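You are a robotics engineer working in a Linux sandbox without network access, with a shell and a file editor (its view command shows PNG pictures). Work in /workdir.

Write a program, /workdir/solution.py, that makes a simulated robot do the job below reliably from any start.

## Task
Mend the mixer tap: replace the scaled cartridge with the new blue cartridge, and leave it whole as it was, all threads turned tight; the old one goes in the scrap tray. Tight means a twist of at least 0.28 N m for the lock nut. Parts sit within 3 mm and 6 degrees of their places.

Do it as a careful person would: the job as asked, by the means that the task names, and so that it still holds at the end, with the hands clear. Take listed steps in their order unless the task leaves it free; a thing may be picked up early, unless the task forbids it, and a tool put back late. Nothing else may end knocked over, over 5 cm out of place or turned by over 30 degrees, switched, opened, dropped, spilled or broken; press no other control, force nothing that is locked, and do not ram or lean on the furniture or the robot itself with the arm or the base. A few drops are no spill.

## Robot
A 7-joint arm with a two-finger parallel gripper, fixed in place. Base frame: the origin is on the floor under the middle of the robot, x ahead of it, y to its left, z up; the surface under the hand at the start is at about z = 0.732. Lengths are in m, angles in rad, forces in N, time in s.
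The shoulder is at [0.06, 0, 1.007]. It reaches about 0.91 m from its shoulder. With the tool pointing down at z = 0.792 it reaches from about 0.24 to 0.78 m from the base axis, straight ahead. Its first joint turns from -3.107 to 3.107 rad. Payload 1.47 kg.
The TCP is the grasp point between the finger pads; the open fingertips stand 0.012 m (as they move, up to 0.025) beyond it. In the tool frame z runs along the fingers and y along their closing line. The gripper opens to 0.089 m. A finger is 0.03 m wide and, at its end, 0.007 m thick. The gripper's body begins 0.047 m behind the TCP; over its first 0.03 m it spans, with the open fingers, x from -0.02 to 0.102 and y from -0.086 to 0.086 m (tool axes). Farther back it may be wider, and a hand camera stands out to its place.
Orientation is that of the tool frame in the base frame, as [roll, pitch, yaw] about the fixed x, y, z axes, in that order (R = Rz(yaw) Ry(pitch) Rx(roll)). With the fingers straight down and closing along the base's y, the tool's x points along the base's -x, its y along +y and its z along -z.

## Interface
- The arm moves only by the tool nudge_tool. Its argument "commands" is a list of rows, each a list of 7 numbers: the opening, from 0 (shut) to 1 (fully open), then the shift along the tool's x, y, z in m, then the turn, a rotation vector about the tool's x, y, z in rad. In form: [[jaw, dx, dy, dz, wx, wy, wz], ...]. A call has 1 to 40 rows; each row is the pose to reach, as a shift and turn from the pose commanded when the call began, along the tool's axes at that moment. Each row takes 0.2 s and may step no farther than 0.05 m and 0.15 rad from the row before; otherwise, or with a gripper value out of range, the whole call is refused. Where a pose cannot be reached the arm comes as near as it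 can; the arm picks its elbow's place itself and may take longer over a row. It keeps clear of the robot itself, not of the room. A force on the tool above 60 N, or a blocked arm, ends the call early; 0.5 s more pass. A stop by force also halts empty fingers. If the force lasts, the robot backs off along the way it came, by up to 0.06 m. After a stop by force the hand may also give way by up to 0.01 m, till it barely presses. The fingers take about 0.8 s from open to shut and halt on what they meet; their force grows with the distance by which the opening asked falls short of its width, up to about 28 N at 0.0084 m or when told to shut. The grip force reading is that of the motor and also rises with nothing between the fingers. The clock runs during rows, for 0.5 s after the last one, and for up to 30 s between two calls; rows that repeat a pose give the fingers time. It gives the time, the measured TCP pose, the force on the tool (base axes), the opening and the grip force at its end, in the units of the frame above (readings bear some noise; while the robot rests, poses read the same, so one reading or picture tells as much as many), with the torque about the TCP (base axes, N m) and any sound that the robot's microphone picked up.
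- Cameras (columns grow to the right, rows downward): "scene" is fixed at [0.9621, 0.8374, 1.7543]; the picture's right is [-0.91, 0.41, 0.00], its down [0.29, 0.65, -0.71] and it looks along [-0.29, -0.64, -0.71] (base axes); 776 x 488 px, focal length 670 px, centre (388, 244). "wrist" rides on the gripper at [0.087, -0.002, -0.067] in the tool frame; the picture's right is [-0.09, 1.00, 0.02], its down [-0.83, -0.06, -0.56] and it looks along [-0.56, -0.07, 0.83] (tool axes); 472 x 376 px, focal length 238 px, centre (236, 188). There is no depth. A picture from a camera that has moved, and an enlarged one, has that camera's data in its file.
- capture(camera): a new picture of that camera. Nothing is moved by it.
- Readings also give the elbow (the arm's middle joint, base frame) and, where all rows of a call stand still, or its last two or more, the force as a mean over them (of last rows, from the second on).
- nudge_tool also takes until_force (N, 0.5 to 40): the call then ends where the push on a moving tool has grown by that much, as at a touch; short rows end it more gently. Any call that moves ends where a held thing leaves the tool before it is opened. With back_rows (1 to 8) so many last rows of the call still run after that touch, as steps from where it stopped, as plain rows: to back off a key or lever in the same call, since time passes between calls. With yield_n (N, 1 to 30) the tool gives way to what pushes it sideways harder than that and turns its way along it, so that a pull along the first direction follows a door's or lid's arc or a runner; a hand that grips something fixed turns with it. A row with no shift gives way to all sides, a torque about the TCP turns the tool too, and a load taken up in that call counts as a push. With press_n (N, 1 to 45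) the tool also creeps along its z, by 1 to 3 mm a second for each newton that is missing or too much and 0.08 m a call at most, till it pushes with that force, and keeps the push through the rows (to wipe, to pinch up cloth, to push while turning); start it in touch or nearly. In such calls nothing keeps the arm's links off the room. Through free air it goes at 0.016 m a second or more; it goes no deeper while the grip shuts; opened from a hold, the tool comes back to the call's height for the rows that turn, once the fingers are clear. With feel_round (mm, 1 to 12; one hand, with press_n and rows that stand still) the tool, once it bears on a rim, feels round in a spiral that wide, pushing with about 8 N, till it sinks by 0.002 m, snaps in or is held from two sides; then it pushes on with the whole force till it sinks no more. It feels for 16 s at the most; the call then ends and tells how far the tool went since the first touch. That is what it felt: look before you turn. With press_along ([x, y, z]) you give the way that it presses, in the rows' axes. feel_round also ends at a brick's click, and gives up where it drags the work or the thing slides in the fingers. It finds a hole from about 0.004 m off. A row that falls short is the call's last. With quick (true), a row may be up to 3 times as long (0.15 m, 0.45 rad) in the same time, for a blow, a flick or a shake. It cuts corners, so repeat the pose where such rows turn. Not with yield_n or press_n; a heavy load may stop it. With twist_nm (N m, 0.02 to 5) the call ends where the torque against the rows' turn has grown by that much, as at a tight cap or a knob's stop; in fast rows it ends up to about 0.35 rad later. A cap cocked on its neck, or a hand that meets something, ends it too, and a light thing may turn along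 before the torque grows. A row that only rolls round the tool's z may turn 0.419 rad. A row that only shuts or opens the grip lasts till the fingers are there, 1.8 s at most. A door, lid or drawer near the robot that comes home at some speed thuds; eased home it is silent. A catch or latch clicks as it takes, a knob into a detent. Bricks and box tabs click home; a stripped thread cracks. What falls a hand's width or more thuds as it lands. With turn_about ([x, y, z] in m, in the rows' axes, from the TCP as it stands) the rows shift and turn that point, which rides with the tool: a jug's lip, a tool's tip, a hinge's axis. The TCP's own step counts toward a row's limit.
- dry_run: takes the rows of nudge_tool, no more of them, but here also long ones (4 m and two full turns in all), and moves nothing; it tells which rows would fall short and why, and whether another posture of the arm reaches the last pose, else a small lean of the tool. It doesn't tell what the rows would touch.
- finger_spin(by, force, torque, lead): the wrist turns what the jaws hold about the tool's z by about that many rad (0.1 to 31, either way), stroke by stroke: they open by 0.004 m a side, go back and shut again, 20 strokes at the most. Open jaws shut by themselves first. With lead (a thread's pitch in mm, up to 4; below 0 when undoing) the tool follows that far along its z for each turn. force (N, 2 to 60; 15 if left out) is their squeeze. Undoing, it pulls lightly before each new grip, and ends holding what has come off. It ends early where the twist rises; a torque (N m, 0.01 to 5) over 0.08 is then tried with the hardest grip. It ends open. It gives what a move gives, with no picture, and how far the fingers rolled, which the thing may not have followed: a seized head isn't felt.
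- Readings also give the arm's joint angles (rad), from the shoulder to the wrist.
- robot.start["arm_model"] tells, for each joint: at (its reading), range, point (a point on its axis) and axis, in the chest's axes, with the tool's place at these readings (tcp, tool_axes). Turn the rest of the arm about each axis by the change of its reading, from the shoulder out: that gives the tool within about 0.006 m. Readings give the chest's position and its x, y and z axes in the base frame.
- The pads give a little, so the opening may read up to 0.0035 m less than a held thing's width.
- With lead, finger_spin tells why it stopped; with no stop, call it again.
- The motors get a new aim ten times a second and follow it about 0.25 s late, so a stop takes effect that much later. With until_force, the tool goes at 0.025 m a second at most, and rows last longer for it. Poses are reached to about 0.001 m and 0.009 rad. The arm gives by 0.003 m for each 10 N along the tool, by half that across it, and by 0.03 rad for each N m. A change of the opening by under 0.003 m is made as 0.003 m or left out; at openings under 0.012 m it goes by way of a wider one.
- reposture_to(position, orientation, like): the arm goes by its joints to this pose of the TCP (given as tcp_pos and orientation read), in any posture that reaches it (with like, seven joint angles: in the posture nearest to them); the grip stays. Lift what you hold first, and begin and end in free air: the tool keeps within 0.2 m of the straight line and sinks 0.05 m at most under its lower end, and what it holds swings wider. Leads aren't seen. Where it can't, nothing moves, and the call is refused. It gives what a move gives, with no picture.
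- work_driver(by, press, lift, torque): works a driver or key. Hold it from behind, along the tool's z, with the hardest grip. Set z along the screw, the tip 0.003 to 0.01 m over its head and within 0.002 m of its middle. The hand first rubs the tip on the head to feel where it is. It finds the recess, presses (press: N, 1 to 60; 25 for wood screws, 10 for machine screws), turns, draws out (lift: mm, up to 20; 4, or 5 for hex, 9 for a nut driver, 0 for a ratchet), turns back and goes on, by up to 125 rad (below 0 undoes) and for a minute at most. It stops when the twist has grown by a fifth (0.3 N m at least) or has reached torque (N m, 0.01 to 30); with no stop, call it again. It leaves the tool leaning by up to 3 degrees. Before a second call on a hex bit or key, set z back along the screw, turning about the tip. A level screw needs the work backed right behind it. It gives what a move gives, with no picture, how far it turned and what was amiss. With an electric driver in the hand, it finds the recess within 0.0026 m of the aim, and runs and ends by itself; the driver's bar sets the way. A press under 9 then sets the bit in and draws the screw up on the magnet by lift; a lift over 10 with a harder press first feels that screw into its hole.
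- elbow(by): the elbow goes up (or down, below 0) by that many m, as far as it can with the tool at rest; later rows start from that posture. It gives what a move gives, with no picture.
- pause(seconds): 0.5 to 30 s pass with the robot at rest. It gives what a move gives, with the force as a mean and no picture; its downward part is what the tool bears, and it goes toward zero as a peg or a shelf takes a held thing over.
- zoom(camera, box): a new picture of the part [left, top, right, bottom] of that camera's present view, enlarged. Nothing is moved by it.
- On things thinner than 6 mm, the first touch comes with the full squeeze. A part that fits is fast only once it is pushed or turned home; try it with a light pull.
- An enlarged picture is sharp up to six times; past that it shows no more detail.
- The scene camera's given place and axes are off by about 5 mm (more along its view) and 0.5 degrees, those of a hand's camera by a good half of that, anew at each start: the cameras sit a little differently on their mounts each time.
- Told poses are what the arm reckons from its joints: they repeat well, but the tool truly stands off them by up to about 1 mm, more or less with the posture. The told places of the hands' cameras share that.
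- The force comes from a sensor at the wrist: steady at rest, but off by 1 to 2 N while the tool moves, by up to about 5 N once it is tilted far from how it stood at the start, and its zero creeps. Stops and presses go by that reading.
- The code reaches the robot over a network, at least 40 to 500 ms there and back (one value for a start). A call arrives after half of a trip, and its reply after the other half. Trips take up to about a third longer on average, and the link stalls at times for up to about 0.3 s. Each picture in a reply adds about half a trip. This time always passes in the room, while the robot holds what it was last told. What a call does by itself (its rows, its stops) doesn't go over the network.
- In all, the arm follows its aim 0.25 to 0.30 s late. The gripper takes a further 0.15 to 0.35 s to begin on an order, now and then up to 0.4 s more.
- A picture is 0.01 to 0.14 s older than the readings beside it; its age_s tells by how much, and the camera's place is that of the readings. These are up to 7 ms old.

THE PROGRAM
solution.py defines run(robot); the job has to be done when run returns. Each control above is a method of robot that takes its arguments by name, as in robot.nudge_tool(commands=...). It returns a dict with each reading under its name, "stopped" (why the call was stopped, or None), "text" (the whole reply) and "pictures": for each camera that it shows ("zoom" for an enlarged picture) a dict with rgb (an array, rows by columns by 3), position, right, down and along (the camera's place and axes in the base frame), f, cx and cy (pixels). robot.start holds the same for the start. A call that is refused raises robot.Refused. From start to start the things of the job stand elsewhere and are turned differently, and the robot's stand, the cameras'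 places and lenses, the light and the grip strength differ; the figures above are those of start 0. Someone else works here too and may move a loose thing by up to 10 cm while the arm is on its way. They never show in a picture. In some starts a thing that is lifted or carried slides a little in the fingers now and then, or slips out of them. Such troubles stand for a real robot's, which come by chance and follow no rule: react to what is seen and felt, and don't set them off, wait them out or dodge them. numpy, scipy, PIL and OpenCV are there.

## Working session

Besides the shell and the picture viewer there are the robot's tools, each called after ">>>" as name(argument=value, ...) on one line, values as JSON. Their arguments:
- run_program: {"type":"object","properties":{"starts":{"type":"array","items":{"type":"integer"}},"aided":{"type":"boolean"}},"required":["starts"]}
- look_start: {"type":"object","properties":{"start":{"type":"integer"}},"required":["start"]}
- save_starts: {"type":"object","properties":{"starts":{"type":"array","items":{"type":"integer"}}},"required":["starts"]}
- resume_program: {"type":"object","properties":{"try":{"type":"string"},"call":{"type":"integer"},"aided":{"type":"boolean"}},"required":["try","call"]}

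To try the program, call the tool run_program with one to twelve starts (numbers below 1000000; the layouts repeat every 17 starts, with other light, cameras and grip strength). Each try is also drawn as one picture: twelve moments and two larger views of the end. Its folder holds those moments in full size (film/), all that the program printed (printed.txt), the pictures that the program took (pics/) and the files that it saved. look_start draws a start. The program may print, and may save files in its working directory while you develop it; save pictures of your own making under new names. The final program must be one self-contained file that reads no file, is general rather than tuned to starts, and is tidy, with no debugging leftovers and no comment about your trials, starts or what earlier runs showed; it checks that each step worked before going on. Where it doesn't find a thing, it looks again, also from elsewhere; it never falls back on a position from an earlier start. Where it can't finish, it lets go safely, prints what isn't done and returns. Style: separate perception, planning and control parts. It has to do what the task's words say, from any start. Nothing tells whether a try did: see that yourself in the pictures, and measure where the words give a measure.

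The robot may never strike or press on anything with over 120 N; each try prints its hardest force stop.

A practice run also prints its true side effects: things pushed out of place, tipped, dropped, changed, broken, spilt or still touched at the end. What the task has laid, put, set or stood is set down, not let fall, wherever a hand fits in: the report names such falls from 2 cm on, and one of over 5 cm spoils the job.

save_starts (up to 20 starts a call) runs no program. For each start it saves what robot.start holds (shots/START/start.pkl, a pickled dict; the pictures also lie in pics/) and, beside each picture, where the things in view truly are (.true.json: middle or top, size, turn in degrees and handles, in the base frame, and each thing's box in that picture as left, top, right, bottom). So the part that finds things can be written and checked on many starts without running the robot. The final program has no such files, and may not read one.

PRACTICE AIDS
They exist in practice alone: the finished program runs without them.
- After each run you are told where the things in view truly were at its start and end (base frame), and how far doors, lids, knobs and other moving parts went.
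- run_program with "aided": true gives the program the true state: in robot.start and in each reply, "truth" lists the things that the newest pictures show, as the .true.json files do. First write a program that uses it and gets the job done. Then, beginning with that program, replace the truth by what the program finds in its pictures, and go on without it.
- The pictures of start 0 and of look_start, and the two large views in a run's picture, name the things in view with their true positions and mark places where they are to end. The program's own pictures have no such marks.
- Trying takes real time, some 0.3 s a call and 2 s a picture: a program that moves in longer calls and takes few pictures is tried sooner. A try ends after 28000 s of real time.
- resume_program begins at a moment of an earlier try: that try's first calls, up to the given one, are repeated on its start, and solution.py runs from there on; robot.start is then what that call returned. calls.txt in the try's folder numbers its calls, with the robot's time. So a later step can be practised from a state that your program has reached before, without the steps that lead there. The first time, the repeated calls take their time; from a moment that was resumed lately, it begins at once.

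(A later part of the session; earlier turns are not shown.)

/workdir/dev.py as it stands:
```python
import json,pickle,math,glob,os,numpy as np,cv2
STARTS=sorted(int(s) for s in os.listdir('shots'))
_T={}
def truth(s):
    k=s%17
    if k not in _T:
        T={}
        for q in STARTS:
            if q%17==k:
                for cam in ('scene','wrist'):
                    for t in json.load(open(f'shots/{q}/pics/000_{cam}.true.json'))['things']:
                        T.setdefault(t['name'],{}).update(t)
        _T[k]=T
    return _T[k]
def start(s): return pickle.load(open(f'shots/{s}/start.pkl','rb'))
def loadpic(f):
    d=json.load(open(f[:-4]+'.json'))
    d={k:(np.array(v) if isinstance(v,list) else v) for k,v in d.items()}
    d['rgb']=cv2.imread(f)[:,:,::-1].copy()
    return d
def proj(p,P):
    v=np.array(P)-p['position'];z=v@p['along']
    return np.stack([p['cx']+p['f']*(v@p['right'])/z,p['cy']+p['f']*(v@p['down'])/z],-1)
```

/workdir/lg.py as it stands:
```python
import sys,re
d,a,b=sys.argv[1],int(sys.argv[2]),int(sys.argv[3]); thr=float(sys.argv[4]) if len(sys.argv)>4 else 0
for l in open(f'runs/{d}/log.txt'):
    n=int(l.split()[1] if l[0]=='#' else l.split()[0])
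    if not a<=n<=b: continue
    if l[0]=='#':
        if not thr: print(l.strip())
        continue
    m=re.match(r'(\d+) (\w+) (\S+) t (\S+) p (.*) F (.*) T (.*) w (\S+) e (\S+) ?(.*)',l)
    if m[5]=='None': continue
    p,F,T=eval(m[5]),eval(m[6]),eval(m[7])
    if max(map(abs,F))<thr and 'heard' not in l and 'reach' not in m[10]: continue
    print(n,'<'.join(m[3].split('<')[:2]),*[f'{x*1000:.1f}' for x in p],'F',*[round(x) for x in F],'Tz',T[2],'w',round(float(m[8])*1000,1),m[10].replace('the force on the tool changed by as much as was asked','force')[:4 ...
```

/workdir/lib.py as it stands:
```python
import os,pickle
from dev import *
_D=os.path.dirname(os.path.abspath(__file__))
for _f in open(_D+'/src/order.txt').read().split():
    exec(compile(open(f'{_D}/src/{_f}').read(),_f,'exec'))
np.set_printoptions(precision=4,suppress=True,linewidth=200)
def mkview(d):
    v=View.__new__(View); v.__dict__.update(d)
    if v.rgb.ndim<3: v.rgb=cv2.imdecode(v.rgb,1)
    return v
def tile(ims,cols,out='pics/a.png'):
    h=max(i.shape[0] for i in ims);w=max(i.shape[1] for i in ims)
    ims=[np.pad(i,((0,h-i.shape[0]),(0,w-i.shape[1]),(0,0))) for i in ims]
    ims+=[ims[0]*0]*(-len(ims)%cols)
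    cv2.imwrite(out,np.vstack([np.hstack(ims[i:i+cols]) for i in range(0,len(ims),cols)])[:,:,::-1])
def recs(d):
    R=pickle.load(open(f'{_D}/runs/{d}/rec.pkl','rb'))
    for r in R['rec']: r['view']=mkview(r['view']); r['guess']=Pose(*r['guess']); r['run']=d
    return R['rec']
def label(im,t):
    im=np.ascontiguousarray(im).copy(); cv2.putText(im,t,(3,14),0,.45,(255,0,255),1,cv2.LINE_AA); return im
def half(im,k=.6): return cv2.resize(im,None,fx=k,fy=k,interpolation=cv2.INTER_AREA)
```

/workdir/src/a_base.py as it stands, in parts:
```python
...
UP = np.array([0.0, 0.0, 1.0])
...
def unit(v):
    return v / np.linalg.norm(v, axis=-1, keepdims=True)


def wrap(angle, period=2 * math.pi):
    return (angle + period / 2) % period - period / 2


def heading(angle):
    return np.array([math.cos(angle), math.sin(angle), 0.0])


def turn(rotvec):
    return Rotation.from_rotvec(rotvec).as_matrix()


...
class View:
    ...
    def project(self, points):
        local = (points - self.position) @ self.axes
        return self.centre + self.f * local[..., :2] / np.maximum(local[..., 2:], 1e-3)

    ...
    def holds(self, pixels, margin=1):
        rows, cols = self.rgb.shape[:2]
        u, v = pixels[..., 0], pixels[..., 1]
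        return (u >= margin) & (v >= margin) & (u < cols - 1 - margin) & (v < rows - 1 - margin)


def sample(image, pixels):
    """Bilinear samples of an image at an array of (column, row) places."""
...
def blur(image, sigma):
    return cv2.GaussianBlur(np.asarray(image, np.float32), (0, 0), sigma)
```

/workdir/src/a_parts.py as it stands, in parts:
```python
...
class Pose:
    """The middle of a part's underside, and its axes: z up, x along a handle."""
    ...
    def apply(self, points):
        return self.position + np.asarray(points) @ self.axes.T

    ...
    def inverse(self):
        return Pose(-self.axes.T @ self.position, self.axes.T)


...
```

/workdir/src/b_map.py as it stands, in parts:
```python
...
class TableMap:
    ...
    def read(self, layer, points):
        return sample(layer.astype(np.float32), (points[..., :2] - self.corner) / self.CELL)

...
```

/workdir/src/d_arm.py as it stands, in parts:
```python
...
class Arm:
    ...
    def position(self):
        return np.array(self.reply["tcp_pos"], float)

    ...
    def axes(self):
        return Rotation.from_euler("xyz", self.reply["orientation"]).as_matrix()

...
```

View /workdir/pics/b.png

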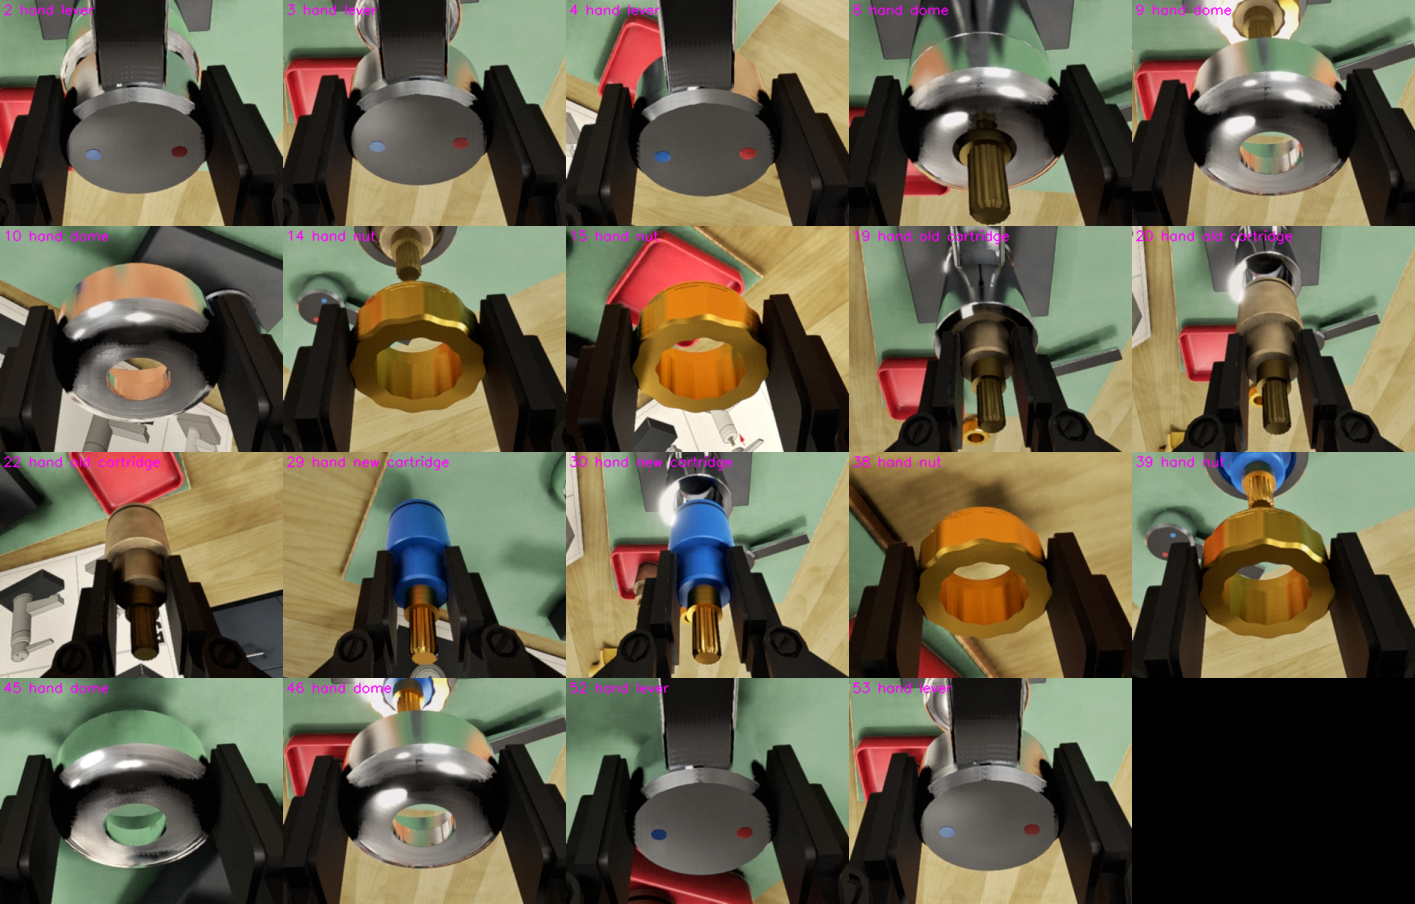

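View /workdir/pics/a.png

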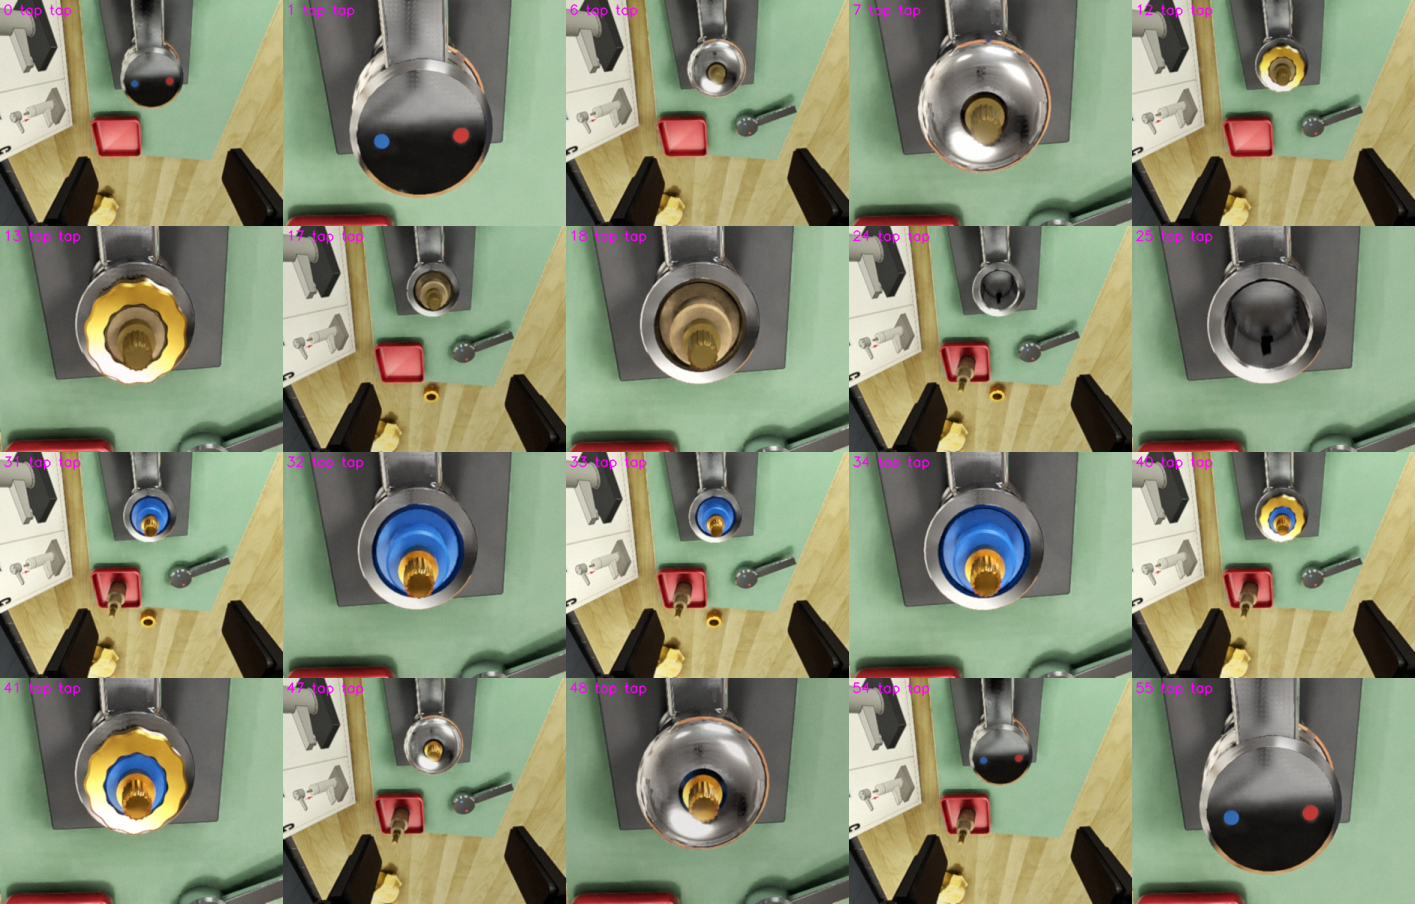

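```bash
cd /workdir && for s in 200 202 205; do n=$(grep -n "left the tool" runs/024_start$s/log.txt | head -1 | cut -d: -f2 | cut -d' ' -f1); echo == $s $n; python3 lg.py 024_start$s $((n-4)) $((n+1)); done; ls runs/024_start200; grep -h -E "SLID|tilt|MOVED" runs/02[34]*/log.txt -H | cut -c6-90 | grep -v -E "207|208|211" | head -50
```

```text
== 200 141
137 screw<unscrew_nut 439.9 545.3 873.7 F 0 0 0 Tz 0.01 w 40.8 
138 screw<unscrew_nut 439.8 545.5 874.8 F 1 3 0 Tz -0.01 w 40.8 
139 screw<unscrew_nut 440.0 545.2 875.3 F 0 0 1 Tz 0.0 w 40.8 
140 slide<unscrew_nut 439.9 544.8 879.5 F 0 0 -1 Tz 0.0 w 40.8 
141 unscrew_nut 440.4 545.1 942.0 F 0 0 0 Tz 0.0 w 0.8 stopped in row 8: the held thing left th
== 202 285
281 set_opening<grip 738.5 34.1 784.1 F 0 0 0 Tz 0.02 w 36.0 
282 pick_up 738.0 34.4 813.8 F 0 0 0 Tz 0.01 w 36.0 
# 283 SLID nut [-0.0006  0.0011  0.0011]
284 travel<carry 737.7 34.4 954.2 F 0 0 0 Tz 0.01 w 36.0 
285 sweep<travel 731.0 69.8 954.6 F 0 0 0 Tz 0.02 w 0.0 heard: thud | stopped in row 12: the hel
286 sweep<travel 604.6 89.8 954.4 F 0 0 0 Tz 0.01 w 0.0 
== 205 141
137 slide<unscrew_nut 373.0 545.2 886.5 F 0 0 -1 Tz 0.01 w 38.0 
138 unscrew_nut 372.7 545.3 943.8 F 0 0 -1 Tz 0.01 w 38.0 
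# 139 SLID nut [ 0.0008 -0.0003  0.0015]
140 travel<carry 372.7 545.2 944.6 F 0 0 -1 Tz 0.01 w 38.0 
141 sweep<travel 256.2 622.7 944.3 F 0 0 -1 Tz 0.01 w 0.0 stopped in row 5: the held thing left th
calls.txt
film
film.png
log.txt
pics
printed.txt
rec.pkl
solution.py
023_start0/log.txt:# 146 SLID nut [ 0.0003  0.0006 -0.0041]
023_start0/log.txt:# 183 SLID old cartridge [ 0.0004  0.001  -0.0013]
023_start0/log.txt:# 189 SLID old cartridge [-0.0015 -0.0011  0.0024]
023_start0/log.txt:# 284 SLID nut [-0.0007 -0.0015  0.0007]
023_start0/log.txt:# 288 SLID nut [0.0005 0.0019 0.0012]
023_start9/log.txt:# 150 SLID nut [ 0.0006 -0.0003 -0.0048]
024_start201/log.txt:# 46 SLID lever [ 0.0004 -0.0009  0.0034]
024_start201/log.txt:# 70 SLID dome [ 0.001  -0.0012  0.0004]
024_start201/log.txt:# 79 SLID dome [-0.0012 -0.0003 -0.0011]
024_start201/log.txt:# 165 SLID old cartridge [ 0.001  -0.0012  0.0003]
024_start201/log.txt:# 187 SLID old cartridge [-0.0022 -0.0002  0.0006]
024_start201/log.txt:# 215 SLID new cartridge [ 0.0021 -0.      0.0002]
024_start201/log.txt:# 290 SLID nut [0.0016 0.0004 0.0012]
024_start201/log.txt:# 364 SLID dome [-0.     -0.0015  0.0004]
024_start201/log.txt:# 368 SLID dome [ 0.0009  0.0016 -0.0001]
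024_start201/log.txt:# 417 SLID lever [-0.0001 -0.0016 -0.0008]
024_start202/log.txt:# 45 SLID lever [-0.0014 -0.0003 -0.0009]
024_start202/log.txt:# 48 SLID lever [0.0026 0.0009 0.0003]
024_start202/log.txt:# 68 SLID dome [-0.0015 -0.0004 -0.0003]
024_start202/log.txt:# 78 SLID dome [ 0.0008  0.0014 -0.0003]
024_start202/log.txt:# 149 SLID nut [-0.0003 -0.0012 -0.001 ]
024_start202/log.txt:# 152 SLID nut [ 0.0007  0.0035 -0.0009]
024_start202/log.txt:# 172 SLID old cartridge [-0.0015 -0.0004  0.0001]
024_start202/log.txt:# 192 SLID old cartridge [ 0.0019  0.0015 -0.    ]
024_start202/log.txt:# 217 tilt new cartridge 2
024_start202/log.txt:# 221 tilt new cartridge 2
024_start202/log.txt:# 221 SLID new cartridge [-0.0009 -0.0017  0.0001]
024_start202/log.txt:# 283 SLID nut [-0.0006  0.0011  0.0011]
024_start203/log.txt:# 47 tilt lever 4
024_start203/log.txt:# 169 SLID nut [ 0.0005 -0.0004 -0.0016]
024_start203/log.txt:# 423 SLID lever [-0.0016  0.      0.0008]
024_start205/log.txt:# 139 SLID nut [ 0.0008 -0.0003  0.0015]
024_start209/log.txt:# 40 SLID lever [ 0.0012 -0.0011 -0.0005]
024_start209/log.txt:# 51 SLID lever [-0.0016 -0.0012  0.0002]
024_start209/log.txt:# 195 SLID old cartridge [-0.001  -0.0011  0.0025]
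024_start209/log.txt:# 202 MOVED old cartridge [ 0.0004 -0.0001  0.002 ]
024_start209/log.txt:# 221 SLID new cartridge [0.0011 0.0002 0.0038]
024_start209/log.txt:# 346 SLID dome [ 0.0003 -0.0006 -0.0019]
024_start209/log.txt:# 399 SLID lever [ 0.0007 -0.0018  0.0006]
024_start210/log.txt:# 48 SLID lever [ 0.0018 -0.0002 -0.0004]
024_start210/log.txt:# 55 MOVED lever [ 0.0012 -0.0015  0.0002]
024_start212/log.txt:# 169 SLID old cartridge [-0.0003  0.0011 -0.0012]
024_start212/log.txt:# 189 SLID old cartridge [ 0.0011 -0.0011  0.0011]
```

```bash
cd /workdir && cat shots/0/pics/000_scene.true.json | head -c 2500; echo; cat runs/024_start202/printed.txt | head; tail -3 runs/024_start202/calls.txt | cut -c1-300
```

```text
{"time_s": 0.0, "things": [{"name": "blue cartridge", "centre": [0.641, 0.292, 0.785], "size": [0.036, 0.036, 0.086], "yaw": -80.0, "tilt": 0, "foot_top_z": [0.742, 0.827], "box": [414, 371, 437, 411]}, {"name": "cover dome", "centre": [0.646, 0.092, 0.873], "size": [0.052, 0.052, 0.022], "yaw": -165.0, "tilt": 0, "foot_top_z": [0.862, 0.884], "box": [360, 269, 388, 289]}, {"name": "tap lever", "centre": [0.637, 0.126, 0.899], "size": [0.046, 0.117, 0.026], "yaw": -165.0, "tilt": 0, "foot_top_z": [0.886, 0.912], "box": [361, 251, 414, 294]}, {"name": "scrap tray", "top": [0.588, -0.082, 0.746], "size": [0.085, 0.085], "yaw": 64.0}, {"name": "mixer tap leaflet", "centre": [0.377, 0.151, 0.865], "size": [0.42, 0.193, 0.265], "yaw": 91.0, "tilt": 0, "foot_top_z": [0.732, 0.998], "box": [420, 126, 640, 400]}]}
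FAIL lost nut
284 406.4 s nudge_tool
285 409.3 s nudge_tool
286 412.6 s nudge_tool
```

```bash
cd /workdir && ls runs/024_start202/film runs/024_start202/pics | head -30; python3 - <<'E'
import cv2,numpy as np
ims=[cv2.imread(f'runs/024_start{s}/film.png') for s in (200,202,205)]
print([i.shape for i in ims])
h=ims[0].shape[0]
cv2.imwrite('pics/a.png',np.vstack([i[int(h*.6):] for i in ims]))
E
```

```text
runs/024_start202/film:
00_0s.png
01_29s.png
02_48s.png
03_73s.png
04_97s.png
05_118s.png
06_154s.png
07_184s.png
08_233s.png
09_292s.png
10_346s.png
11_413s.png

runs/024_start202/pics:
000_scene.json
000_scene.png
000_wrist.json
000_wrist.png
004_wrist.json
004_wrist.png
006_wrist.json
006_wrist.png
009_wrist.json
009_wrist.png
011_zoom.json
011_zoom.png
014_zoom.json
014_zoom.png
016_zoom.json
[(1000, 1280, 3), (1000, 1280, 3), (1000, 1280, 3)]
```

View /workdir/pics/a.png

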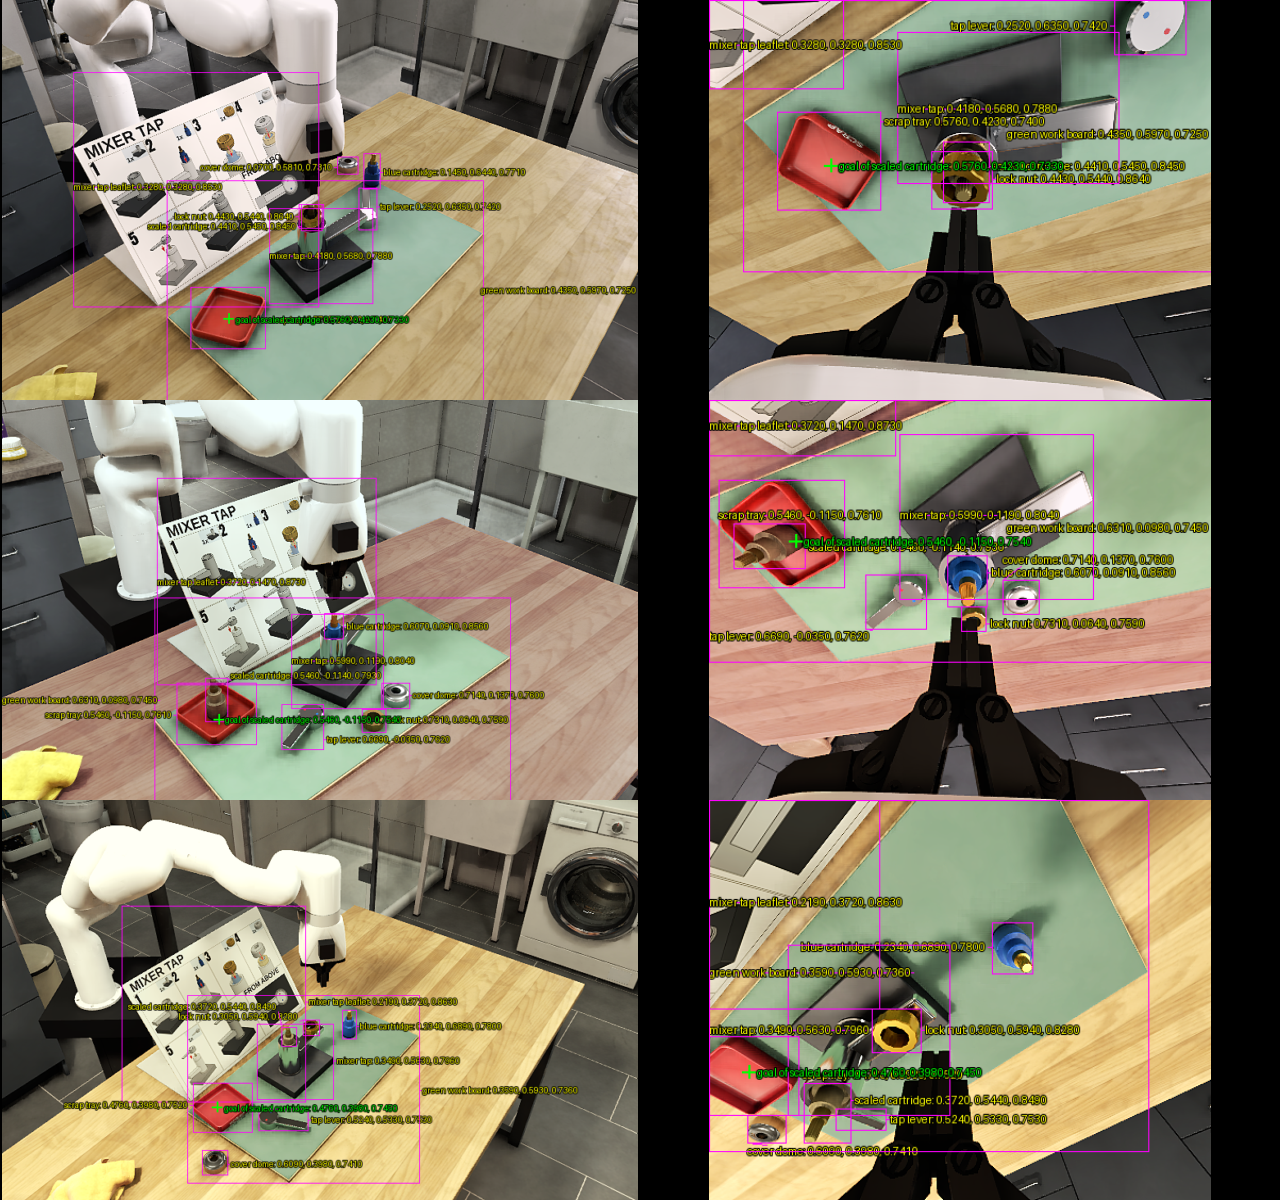

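```bash
cd /workdir && cat > t8.py <<'E'
from lib import *
R=recs('024_start201')
ims=[]
for i,h in ((13,None),(16,.02),(36,.02)):
    r=R[i]; s=r['scale']; v=r['view']
    c=r['guess'].position+((.134 if h is None else h)*s)*UP
    g=np.arange(-250,250)*1e-4*s
    P=c+np.stack([*np.meshgrid(g,g),np.zeros((500,500))],-1)
    im=sample(v.rgb,v.project(P)).copy()
    ims.append(im)
ims+= [R[38]['view'].rgb,R[29]['view'].rgb,R[46]['view'].rgb]
tile(ims,3)
E
python3 t8.py
```

```text
(no output)
```

View /workdir/pics/a.png

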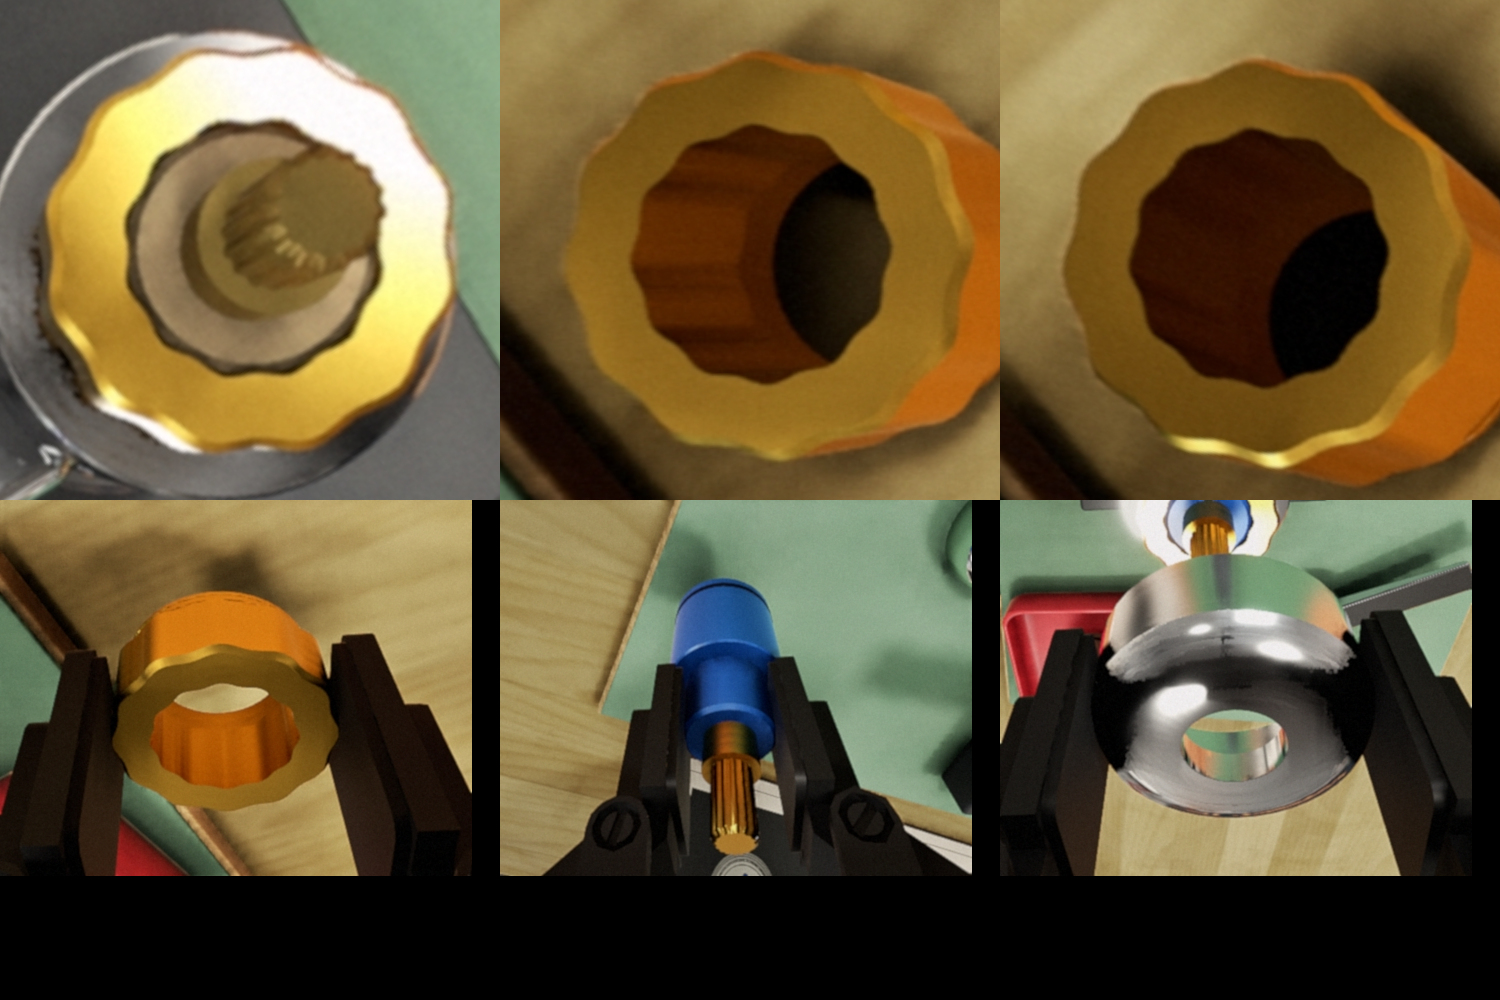

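```bash
cd /workdir && cat > t9.py <<'E'
from lib import *
for d in sorted(glob.glob('runs/02[34]*')):
    d=d[5:]; R=recs(d)
    T={}
    for cam in('scene','wrist'):
        for t in json.load(open(f'runs/{d}/pics/000_{cam}.true.json'))['things'] if os.path.exists(f'runs/{d}/pics/000_{cam}.true.json') else []: T[t['name']]=t
    if not T: T=truth(int(d.split('start')[1]))
    out=[]
    for k,f in (('blue cartridge','centre'),('scrap tray','top'),('tap lever','centre')):
        if k in T and f in T[k]:
            out.append(np.round(1000*(np.array(R[0]['truth'][k][f])-T[k][f]))[:2])
    print(d,*out)
E
python3 t9.py
```

```text
023_start0 [-1.  0.] [0. 1.] [0. 0.]
023_start9 [0. 0.] [0. 0.] [0. 0.]
024_start200 [0. 0.] [0. 0.] [0. 0.]
024_start201 [0. 0.] [0. 0.] [0. 0.]
024_start202 [ 0. -1.] [0. 0.] [0. 0.]
024_start203 [0. 0.] [0. 0.] [0. 0.]
024_start205 [0. 0.] [0. 0.] [-1.  0.]
024_start207 [0. 0.] [0. 0.] [0. 0.]
024_start208 [0. 0.] [ 1. -1.] [ 0. -1.]
024_start209 [0. 1.] [0. 0.] [0. 1.]
024_start210 [0. 0.] [0. 0.] [0. 0.]
024_start211 [0. 0.] [0. 0.] [0. 0.]
024_start212 [0. 1.] [0. 0.] [0. 0.]
```

```bash
cd /workdir && cat > src/b_fit.py <<'E'


class Edges:
    """How far each pixel of a view lies from the nearest edge of each direction."""
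    DIRECTIONS = 12

    def __init__(self, view):
        self.view = view
        smooth = blur(view.rgb, 1.0)
        gain = 20 / np.sqrt(blur(view.rgb.max(-1), 4.0) + 10)
        du, dv = (cv2.Sobel(smooth, -1, *order) for order in ((1, 0), (0, 1)))
        strongest = np.argmax(du ** 2 + dv ** 2, -1)[..., None]
        du, dv = (np.take_along_axis(d, strongest, -1)[..., 0] * gain for d in (du, dv))
        edge = cv2.Canny(np.int16(du), np.int16(dv), 25, 50, L2gradient=True) > 0
        direction = np.arctan2(du, -dv) * self.DIRECTIONS / math.pi
        self.distance = np.vstack([
            cv2.distanceTransform(np.uint8(~edge | (abs(wrap(direction - k, self.DIRECTIONS)) > 1.1)),
                                  cv2.DIST_L2, 5) for k in range(self.DIRECTIONS)])

    def agreement(self, points, tangents, tolerance):
        """From 0 to 1 for each point: does an edge run along it, within tolerance (m)?"""
        view = self.view
        local, along = (points - view.position) @ view.axes, tangents @ view.axes
        depth = np.maximum(local[..., 2:], 0.01)
        flat = local[..., :2] / depth
        pixels = view.centre + view.f * flat
        run = along[..., :2] - flat * along[..., 2:]
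        layer = np.rint(np.arctan2(run[..., 1], run[..., 0]) * self.DIRECTIONS / math.pi)
        inside = view.holds(pixels)
        pixels[..., 1] += len(view.rgb) * (layer % self.DIRECTIONS)
        reach = 1.0 + (tolerance * view.f / depth[..., 0]) ** 2
        return inside / (1 + sample(self.distance, pixels) ** 2 / reach) ** 2


def circle(r, h, count, lobe=0.0):
    """Points and tangents of a level ring, with twelve lobes of a relative depth."""
    angle = (np.arange(count) + 0.5) * math.tau / count
    ring = r * (1 + lobe * np.cos(12 * angle)) * np.exp(1j * angle)
    run = 1j * ring - 12 * r * lobe * np.sin(12 * angle) * np.exp(1j * angle)
    return np.c_[ring.real, ring.imag, np.full(count, h)], np.c_[run.real, run.imag, np.zeros(count)]


def line(start, end, count):
    """Points and tangents of a straight edge."""
    run = np.subtract(end, start)
    return start + (np.arange(count)[:, None] + 0.5) / count * run, np.tile(run, (count, 1))


class Shape:
    """A turned part. Its profile runs anticlockwise in (radius, height, is an edge, lobe), in mm."""
    SPACING, CELL = 1.5, 0.1

    def __init__(self, profile, scale, marks=()):
        self.profile, self.marks, self.size = np.array(profile, float), marks, scale / 1000
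        section = np.zeros((int(self.profile[:, 1].max() / self.CELL) + 20, 300), np.uint8)
        corners = np.int32(np.rint(self.profile[:, :2] / self.CELL + [0, 10]))
        self.section = cv2.erode(cv2.fillPoly(section, [corners], 1), np.ones((5, 5), np.uint8))

    def outline(self, eye):
        """Points and tangents of the edges that show from a place; all in the part's frame."""
        eye = eye / self.size
        corners = self.profile[:, :2]
        sides = np.roll(corners, -1, 0) - corners
        normals = unit(np.c_[sides[:, 1], -sides[:, 0]])
        eye_r, eye_angle = math.hypot(*eye[:2]) + 1e-6, math.atan2(eye[1], eye[0])
        pieces = list(self.marks)
        for k, (r, h, is_edge, lobe) in enumerate(self.profile):
            if r > 0:
                points, tangents = circle(r, h, max(24, int(math.tau * r / self.SPACING)), lobe)
                to_eye = np.c_[unit(points[:, :2]) @ eye[:2] - r, np.full(len(points), eye[2] - h)]
                before, after = to_eye @ normals[k - 1] > 0, to_eye @ normals[k] > 0
                shown = before | after if is_edge else before != after
                pieces.append((points[shown], tangents[shown]))
            if r > 0 and normals[k, 0] > 0.5:
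                graze = (r - normals[k, 1] * (eye[2] - h) / normals[k, 0]) / eye_r
                for side in (-1, 1) if abs(graze) < 1 else ():
                    out = heading(eye_angle + side * math.acos(graze))
                    start = r * out + h * UP
                    pieces.append(line(start, start + sides[k, 0] * out + sides[k, 1] * UP,
                                       int(sides[k, 1] * eye_r / np.linalg.norm(eye) / self.SPACING)))
        points, tangents = (np.vstack(column) for column in zip(*pieces))
        rays = points[:, None] + np.geomspace(0.6, 100, 70)[:, None] * unit(eye - points)[:, None]
        cells = np.stack([np.hypot(rays[..., 0], rays[..., 1]), rays[..., 2]], -1) / self.CELL
        shown = ~sample(self.section, cells + [0, 10]).any(1)
        return points[shown] * self.size, tangents[shown]


def moved_poses(pose, pivot, twists):
    """Positions and axes after shifts and turns (rows of six, base axes) about a pivot."""
    turns = turn(twists[:, 3:])
    return pivot + twists[:, :3] + turns @ (pose.position - pivot), turns @ pose.axes


def agreement(edges, shape, pose, positions, axes, tolerance, most=400):
    """How well the shape's outline lies on edges, for poses near the given one."""
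    total = 0
    for seen in edges:
        points, tangents = shape.outline(pose.inverse().apply(seen.view.position))
        stride = 1 + len(points) // most
        flip = axes.transpose(0, 2, 1)
        total += seen.agreement(points[::stride] @ flip + positions[:, None],
                                tangents[::stride] @ flip, tolerance).mean(1)
    return total / len(edges)


def fit_pose(edges, shape, guess, freedoms, pivot=None):
    """The best pose round a guess, and its agreement.

    Each freedom is a shift and a turn (base axes) of the size that the guess may be off by.
    A cloud of trial poses is drawn together again and again on the best of them.
    """
    pivot = guess.position if pivot is None else pivot
    freedoms, random = np.array(freedoms, float), np.random.default_rng(0)
    middle, spread, pose = np.zeros(len(freedoms)), np.eye(len(freedoms)), guess
    for count in [250 * len(freedoms)] * 3 + [60 * len(freedoms)] * 9:
        trials = random.multivariate_normal(middle, spread, count)
        twists = trials @ freedoms
        tolerance = 0.25 * np.linalg.norm(twists.std(0) * [1, 1, 1, 0.02, 0.02, 0.002])
        scores = agreement(edges, shape, pose, *moved_poses(guess, pivot, twists), tolerance,
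                           120 if tolerance > 3e-4 else 400)
        best = trials[np.argsort(-scores)[:count // 10]]
        middle, spread = best.mean(0), 0.9 * np.cov(best.T) + 0.15 * spread
        pose = Pose(*(a[0] for a in moved_poses(guess, pivot, middle[None] @ freedoms)))
    return pose, agreement(edges, shape, pose, pose.position[None], pose.axes[None], 3e-4)[0]
E
cat > t10.py <<'E'
from lib import *
import sys,time
exec(open('src/b_fit.py').read())
L=.024
PROF={'dome':[(26,0,1,0),(26,16,0,0),(24.6,19,0,0),(19,22,0,0),(9,22,1,0),(9,21,0,0),(19,21,0,0),(24,17,0,0),(24,0,0,0)],
'nut':[(19.5,0,1,0),(19.5,6,0,0),(20.3,7,0,L),(20.3,19.2,1,L),(19.5,20,0,L),(12.7,20,1,L),(12.7,7,0,L),(12.7,0,1,0)],
'cartridge':[(0,0,0,0),(18,0,1,0),(18,41,1,0),(12.5,41,0,0),(12.5,60,1,0),(7.4,60,1,0),(7.4,70,1,0),(5,70,0,0),(5,85,0,0),(3.8,86,1,0),(0,86,0,0)],
'lever':[(0,0,0,0),(23.1,0,0,0),(23.1,21,1,0),(20.4,24,1,0),(0,24,0,0)]}
def shape(name,s):
    name=name.split()[-1]
    marks=[]
    if name=='lever':
        for y in(-12.56,12.56):
            p,t=circle(1.8,24,16); marks.append((p+[0,y,0],t))
        for y in(-11,11): marks.append(line([24,y,25],[80,y,25],20))
    return Shape(PROF[name],s,marks)
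def draw(v,sh,pose,k=1):
    p,t=sh.outline(pose.inverse().apply(v.position)); im=cv2.resize(v.rgb,None,fx=k,fy=k,interpolation=cv2.INTER_CUBIC)
    for q in (v.project(pose.apply(p))+.5)*k-.5: cv2.circle(im,tuple(np.int32(np.round(q*16))),10,(255,0,255),-1,cv2.LINE_AA,4)
    return im
def tw(t=(0,0,0),r=(0,0,0)): return np.r_[t,r]
def dofit(r):
    v=r['view']; sh=shape(r['name'],r['scale']); E=Edges(v); g=r['guess']
    yaw=[tw(r=g.axes[:,2]*(.2 if r['name']=='nut' else .03))] if r['name'] in('nut','lever') else []
    if r['kind']=='ground': return sh,*fit_pose([E],sh,g,[tw((.003,0,0)),tw((0,.003,0))]+yaw)
    A=v.tool[1]
    return sh,*fit_pose([E],sh,g,[tw(A[:,0]*.003),tw(A[:,1]*.001),tw(A[:,2]*.003),tw(r=A[:,1]*.07)]+yaw,g.apply([0,0,.05 if 'cart' in r['name'] else .012]))
if __name__=='__main__':
    R=recs(sys.argv[1]); ims=[]
    for i in map(int,sys.argv[2:]):
        r=R[i]; t0=time.time(); sh,p,sc=dofit(r)
        print(i,r['kind'],r['name'],np.round(1000*(p.position-r['guess'].position)@r['view'].tool[1],2),round(math.degrees(p.tilt),2),round(sc,2),round(time.time()-t0,2))
        ims.append(draw(r['view'],sh,p,2)[:,120:-120])
    tile(ims,2)
E
python3 t10.py 024_start201 38 29 46 52
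```

```text
38 hand nut [ 0.24 -0.11  0.38] 0.55 0.47 0.18
29 hand new cartridge [-1.73 -0.4  -1.75] 4.59 0.37 0.14
46 hand dome [-0.27  1.87  0.44] 1.91 0.58 0.14
52 hand lever [-0.9  -0.21 -0.37] 0.29 0.49 0.16
```

View /workdir/pics/a.png

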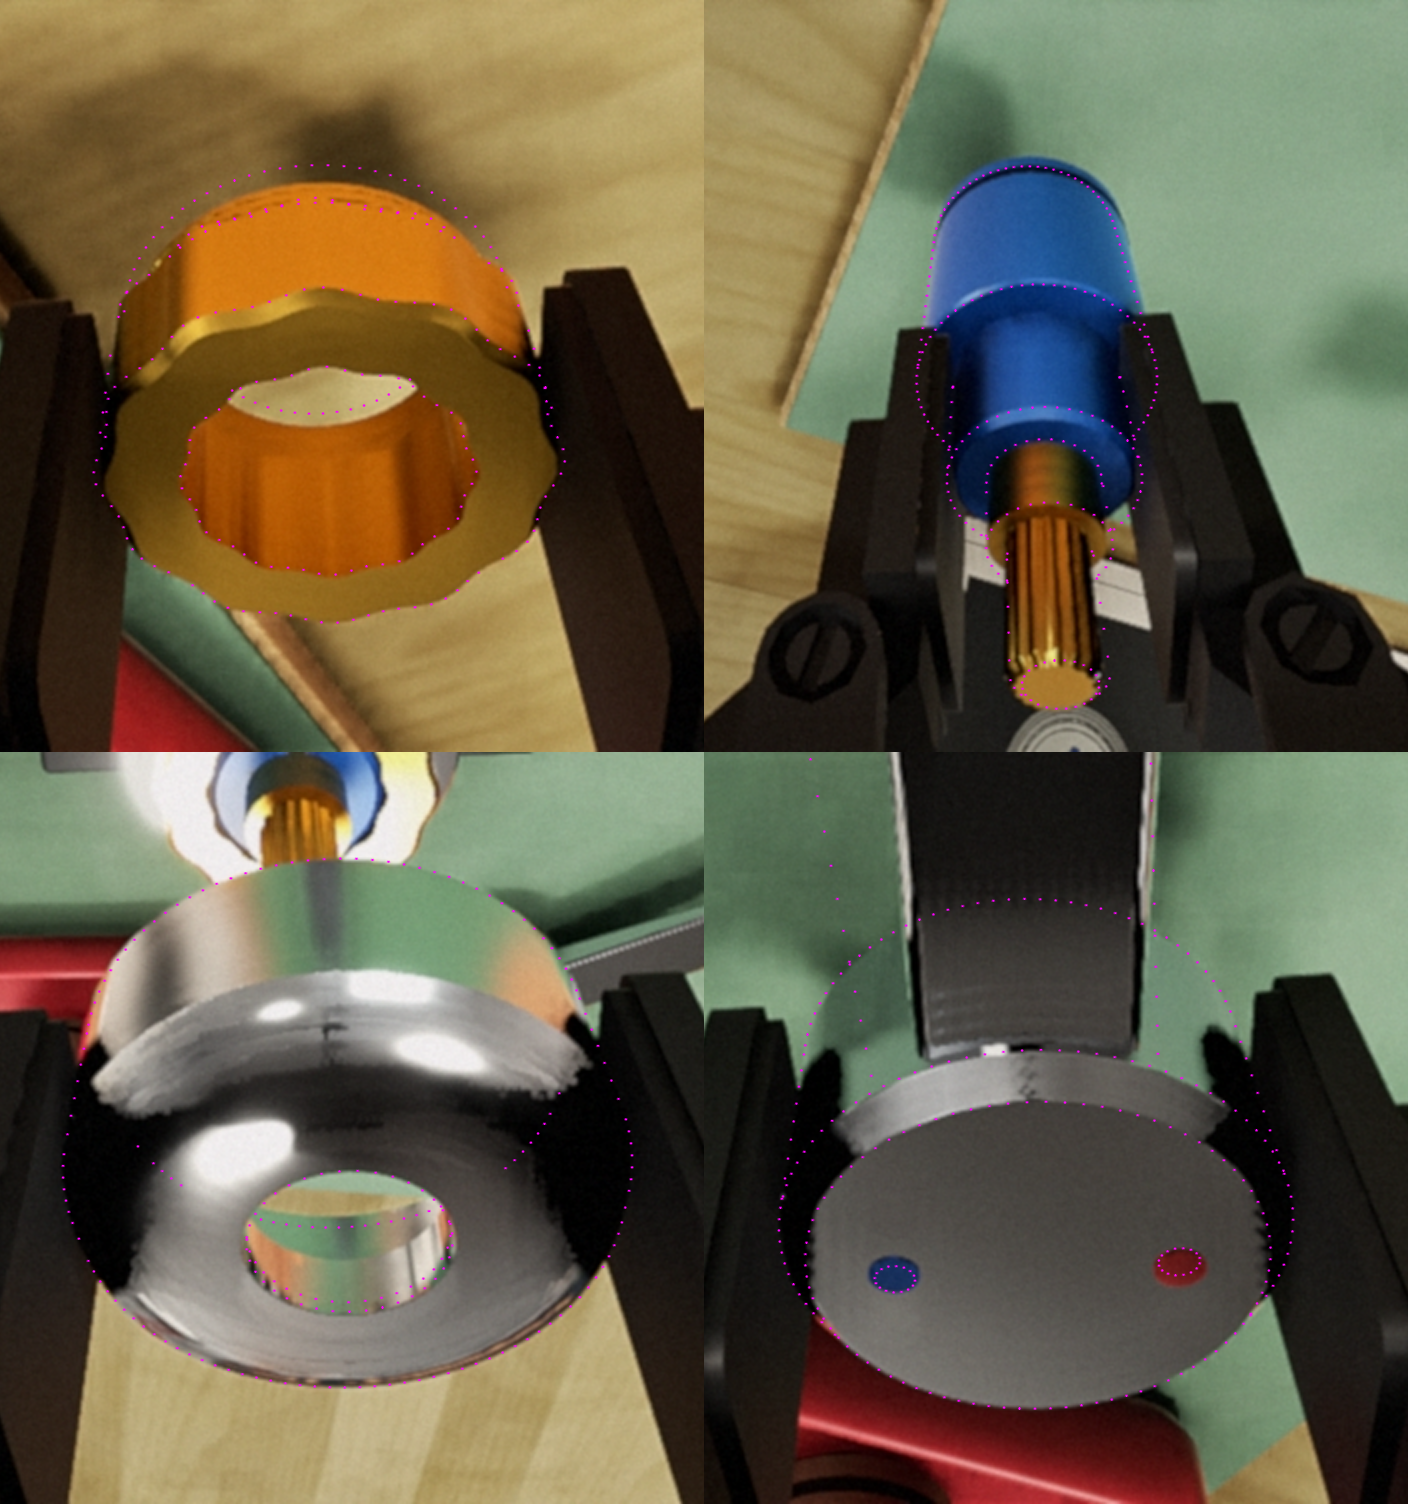

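```bash
cd /workdir && cat > t11.py <<'E'
from t10 import *
RUNS=[d[5:] for d in sorted(glob.glob('runs/02[34]*')) if not d.endswith(('207','208','211'))]
name=sys.argv[1]; H=float(sys.argv[2])
rs=np.arange(2,28,.1); hs=np.arange(-3,H+4,.15)
acc=0;n=0
for d in RUNS:
    for r in recs(d):
        if r['kind']!='ground' or r['name']!=name or r['view'].f/r['view'].depth(r['guess'].position)<2000: continue
        sh,p,sc=dofit(r); v=r['view']; E=Edges(v)
        e=v.position-p.position; a0=math.atan2(e[1],e[0]); a=a0+np.linspace(0,math.tau,48,endpoint=False)
        o=np.c_[np.cos(a),np.sin(a),0*a]; t=np.c_[-np.sin(a),np.cos(a),0*a]
        P=p.position+r['scale']*1e-3*(rs[None,:,None,None]*o+hs[:,None,None,None]*UP)
        acc=acc+E.agreement(P,np.broadcast_to(t,P.shape),0).mean(-1); n+=1
acc/=n
pk=(acc>=ndimage.maximum_filter(acc,7))&(acc>.13)
print(name,n,[(round(rs[j],1),round(hs[i],1),round(float(acc[i,j]),2)) for i,j in np.argwhere(pk)].__repr__().replace('np.float64',''))
im=cv2.applyColorMap(np.uint8(np.clip(acc/.5,0,1)*255),cv2.COLORMAP_INFERNO)
im=cv2.resize(im,None,fx=1.2,fy=1.8)
for h in range(0,int(H)+4,5): cv2.line(im,(0,int((h+3)*12)),(6,int((h+3)*12)),(255,255,255))
for q in range(5,28,5): cv2.line(im,(int((q-2)*12),0),(int((q-2)*12),6),(255,255,255))
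cv2.imwrite(f'pics/p_{name[:3]}.png',im[::-1])
E
(python3 t11.py nut 20; python3 t11.py dome 22; python3 t11.py lever 24)& python3 t11.py 'new cartridge' 86; wait; python3 - <<'E'
import cv2,numpy as np
a=np.vstack([cv2.imread(f'pics/p_{k}.png') for k in('nut','dom','lev')]); b=cv2.imread('pics/p_new.png')
h=max(len(a),len(b)); cv2.imwrite('pics/a.png',np.hstack([np.pad(x,((0,h-len(x)),(0,5),(0,0))) for x in(a,b)]))
E
```

```text
nut 24 [((17.1), (-2.8), 0.14), ((16.1), (-2.6), 0.19), ((15.5), (-1.8), 0.16), ((13.3), (1.2), 0.25), ((18.3), (1.6), 0.24), ((20.0), (2.4), 0.14), ((10.2), (5.4), 0.13), ((20.3), (5.7), 0.17), ((11.6), (18.3), 0.14), ((20.6), (18.9), 0.28), ((20.0), (19.2), 0.27), ((19.6), (20.1), 0.27), ((12.6), (20.2), 0.37), ((18.9), (20.2), 0.25)]
dome 24 [((25.2), (-1.8), 0.18), ((26.0), (-0.0), 0.29), ((27.5), (3.3), 0.14), ((23.8), (11.7), 0.15), ((26.0), (16.0), 0.45), ((20.4), (16.2), 0.13), ((9.1), (16.5), 0.25), ((20.4), (16.9), 0.13), ((23.0), (17.4), 0.18), ((24.5), (17.7), 0.27), ((21.8), (18.3), 0.18), ((18.0), (18.6), 0.14), ((23.8), (18.7), 0.27), ((7.3), (19.0), 0.19), ((24.6), (19.0), 0.32), ((23.3), (19.3), 0.25), ((22.5), (20.2), 0.24), ((23.8), (20.2), 0.31), ((21.9), (20.8), 0.24), ((21.4), (21.4), 0.25), ((19.2), (22.0), 0.23), ((20.0), (22.0), 0.24), ((9.3), (22.2), 0.58), ((19.5), (23.2), 0.24), ((20.8), (23.2), 0.23), ((18.7), (24.0), 0.22), ((17.2), (24.9), 0.2), ((15.9), (25.9), 0.16)]
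new cartridge 24 [((18.0), (4.8), 0.31), ((18.0), (10.5), 0.33), ((20.3), (13.9), 0.15), ((20.6), (15.0), 0.15), ((20.8), (16.0), 0.15), ((18.0), (40.8), 0.49), ((12.5), (42.0), 0.28), ((17.7), (42.1), 0.37), ((10.7), (42.4), 0.14), ((11.5), (44.1), 0.16), ((12.6), (46.8), 0.16), ((10.0), (57.4), 0.14), ((12.4), (59.8), 0.45), ((7.0), (60.7), 0.37), ((11.4), (61.2), 0.36), ((13.4), (63.0), 0.13), ((2.6), (66.4), 0.14), ((3.4), (67.0), 0.13), ((7.2), (69.9), 0.44), ((5.1), (70.5), 0.18), ((5.0), (85.5), 0.3), ((4.1), (86.7), 0.3)]
lever 24 [((23.1), (0.7), 0.21), ((23.0), (21.0), 0.51), ((20.4), (23.8), 0.55)]
```

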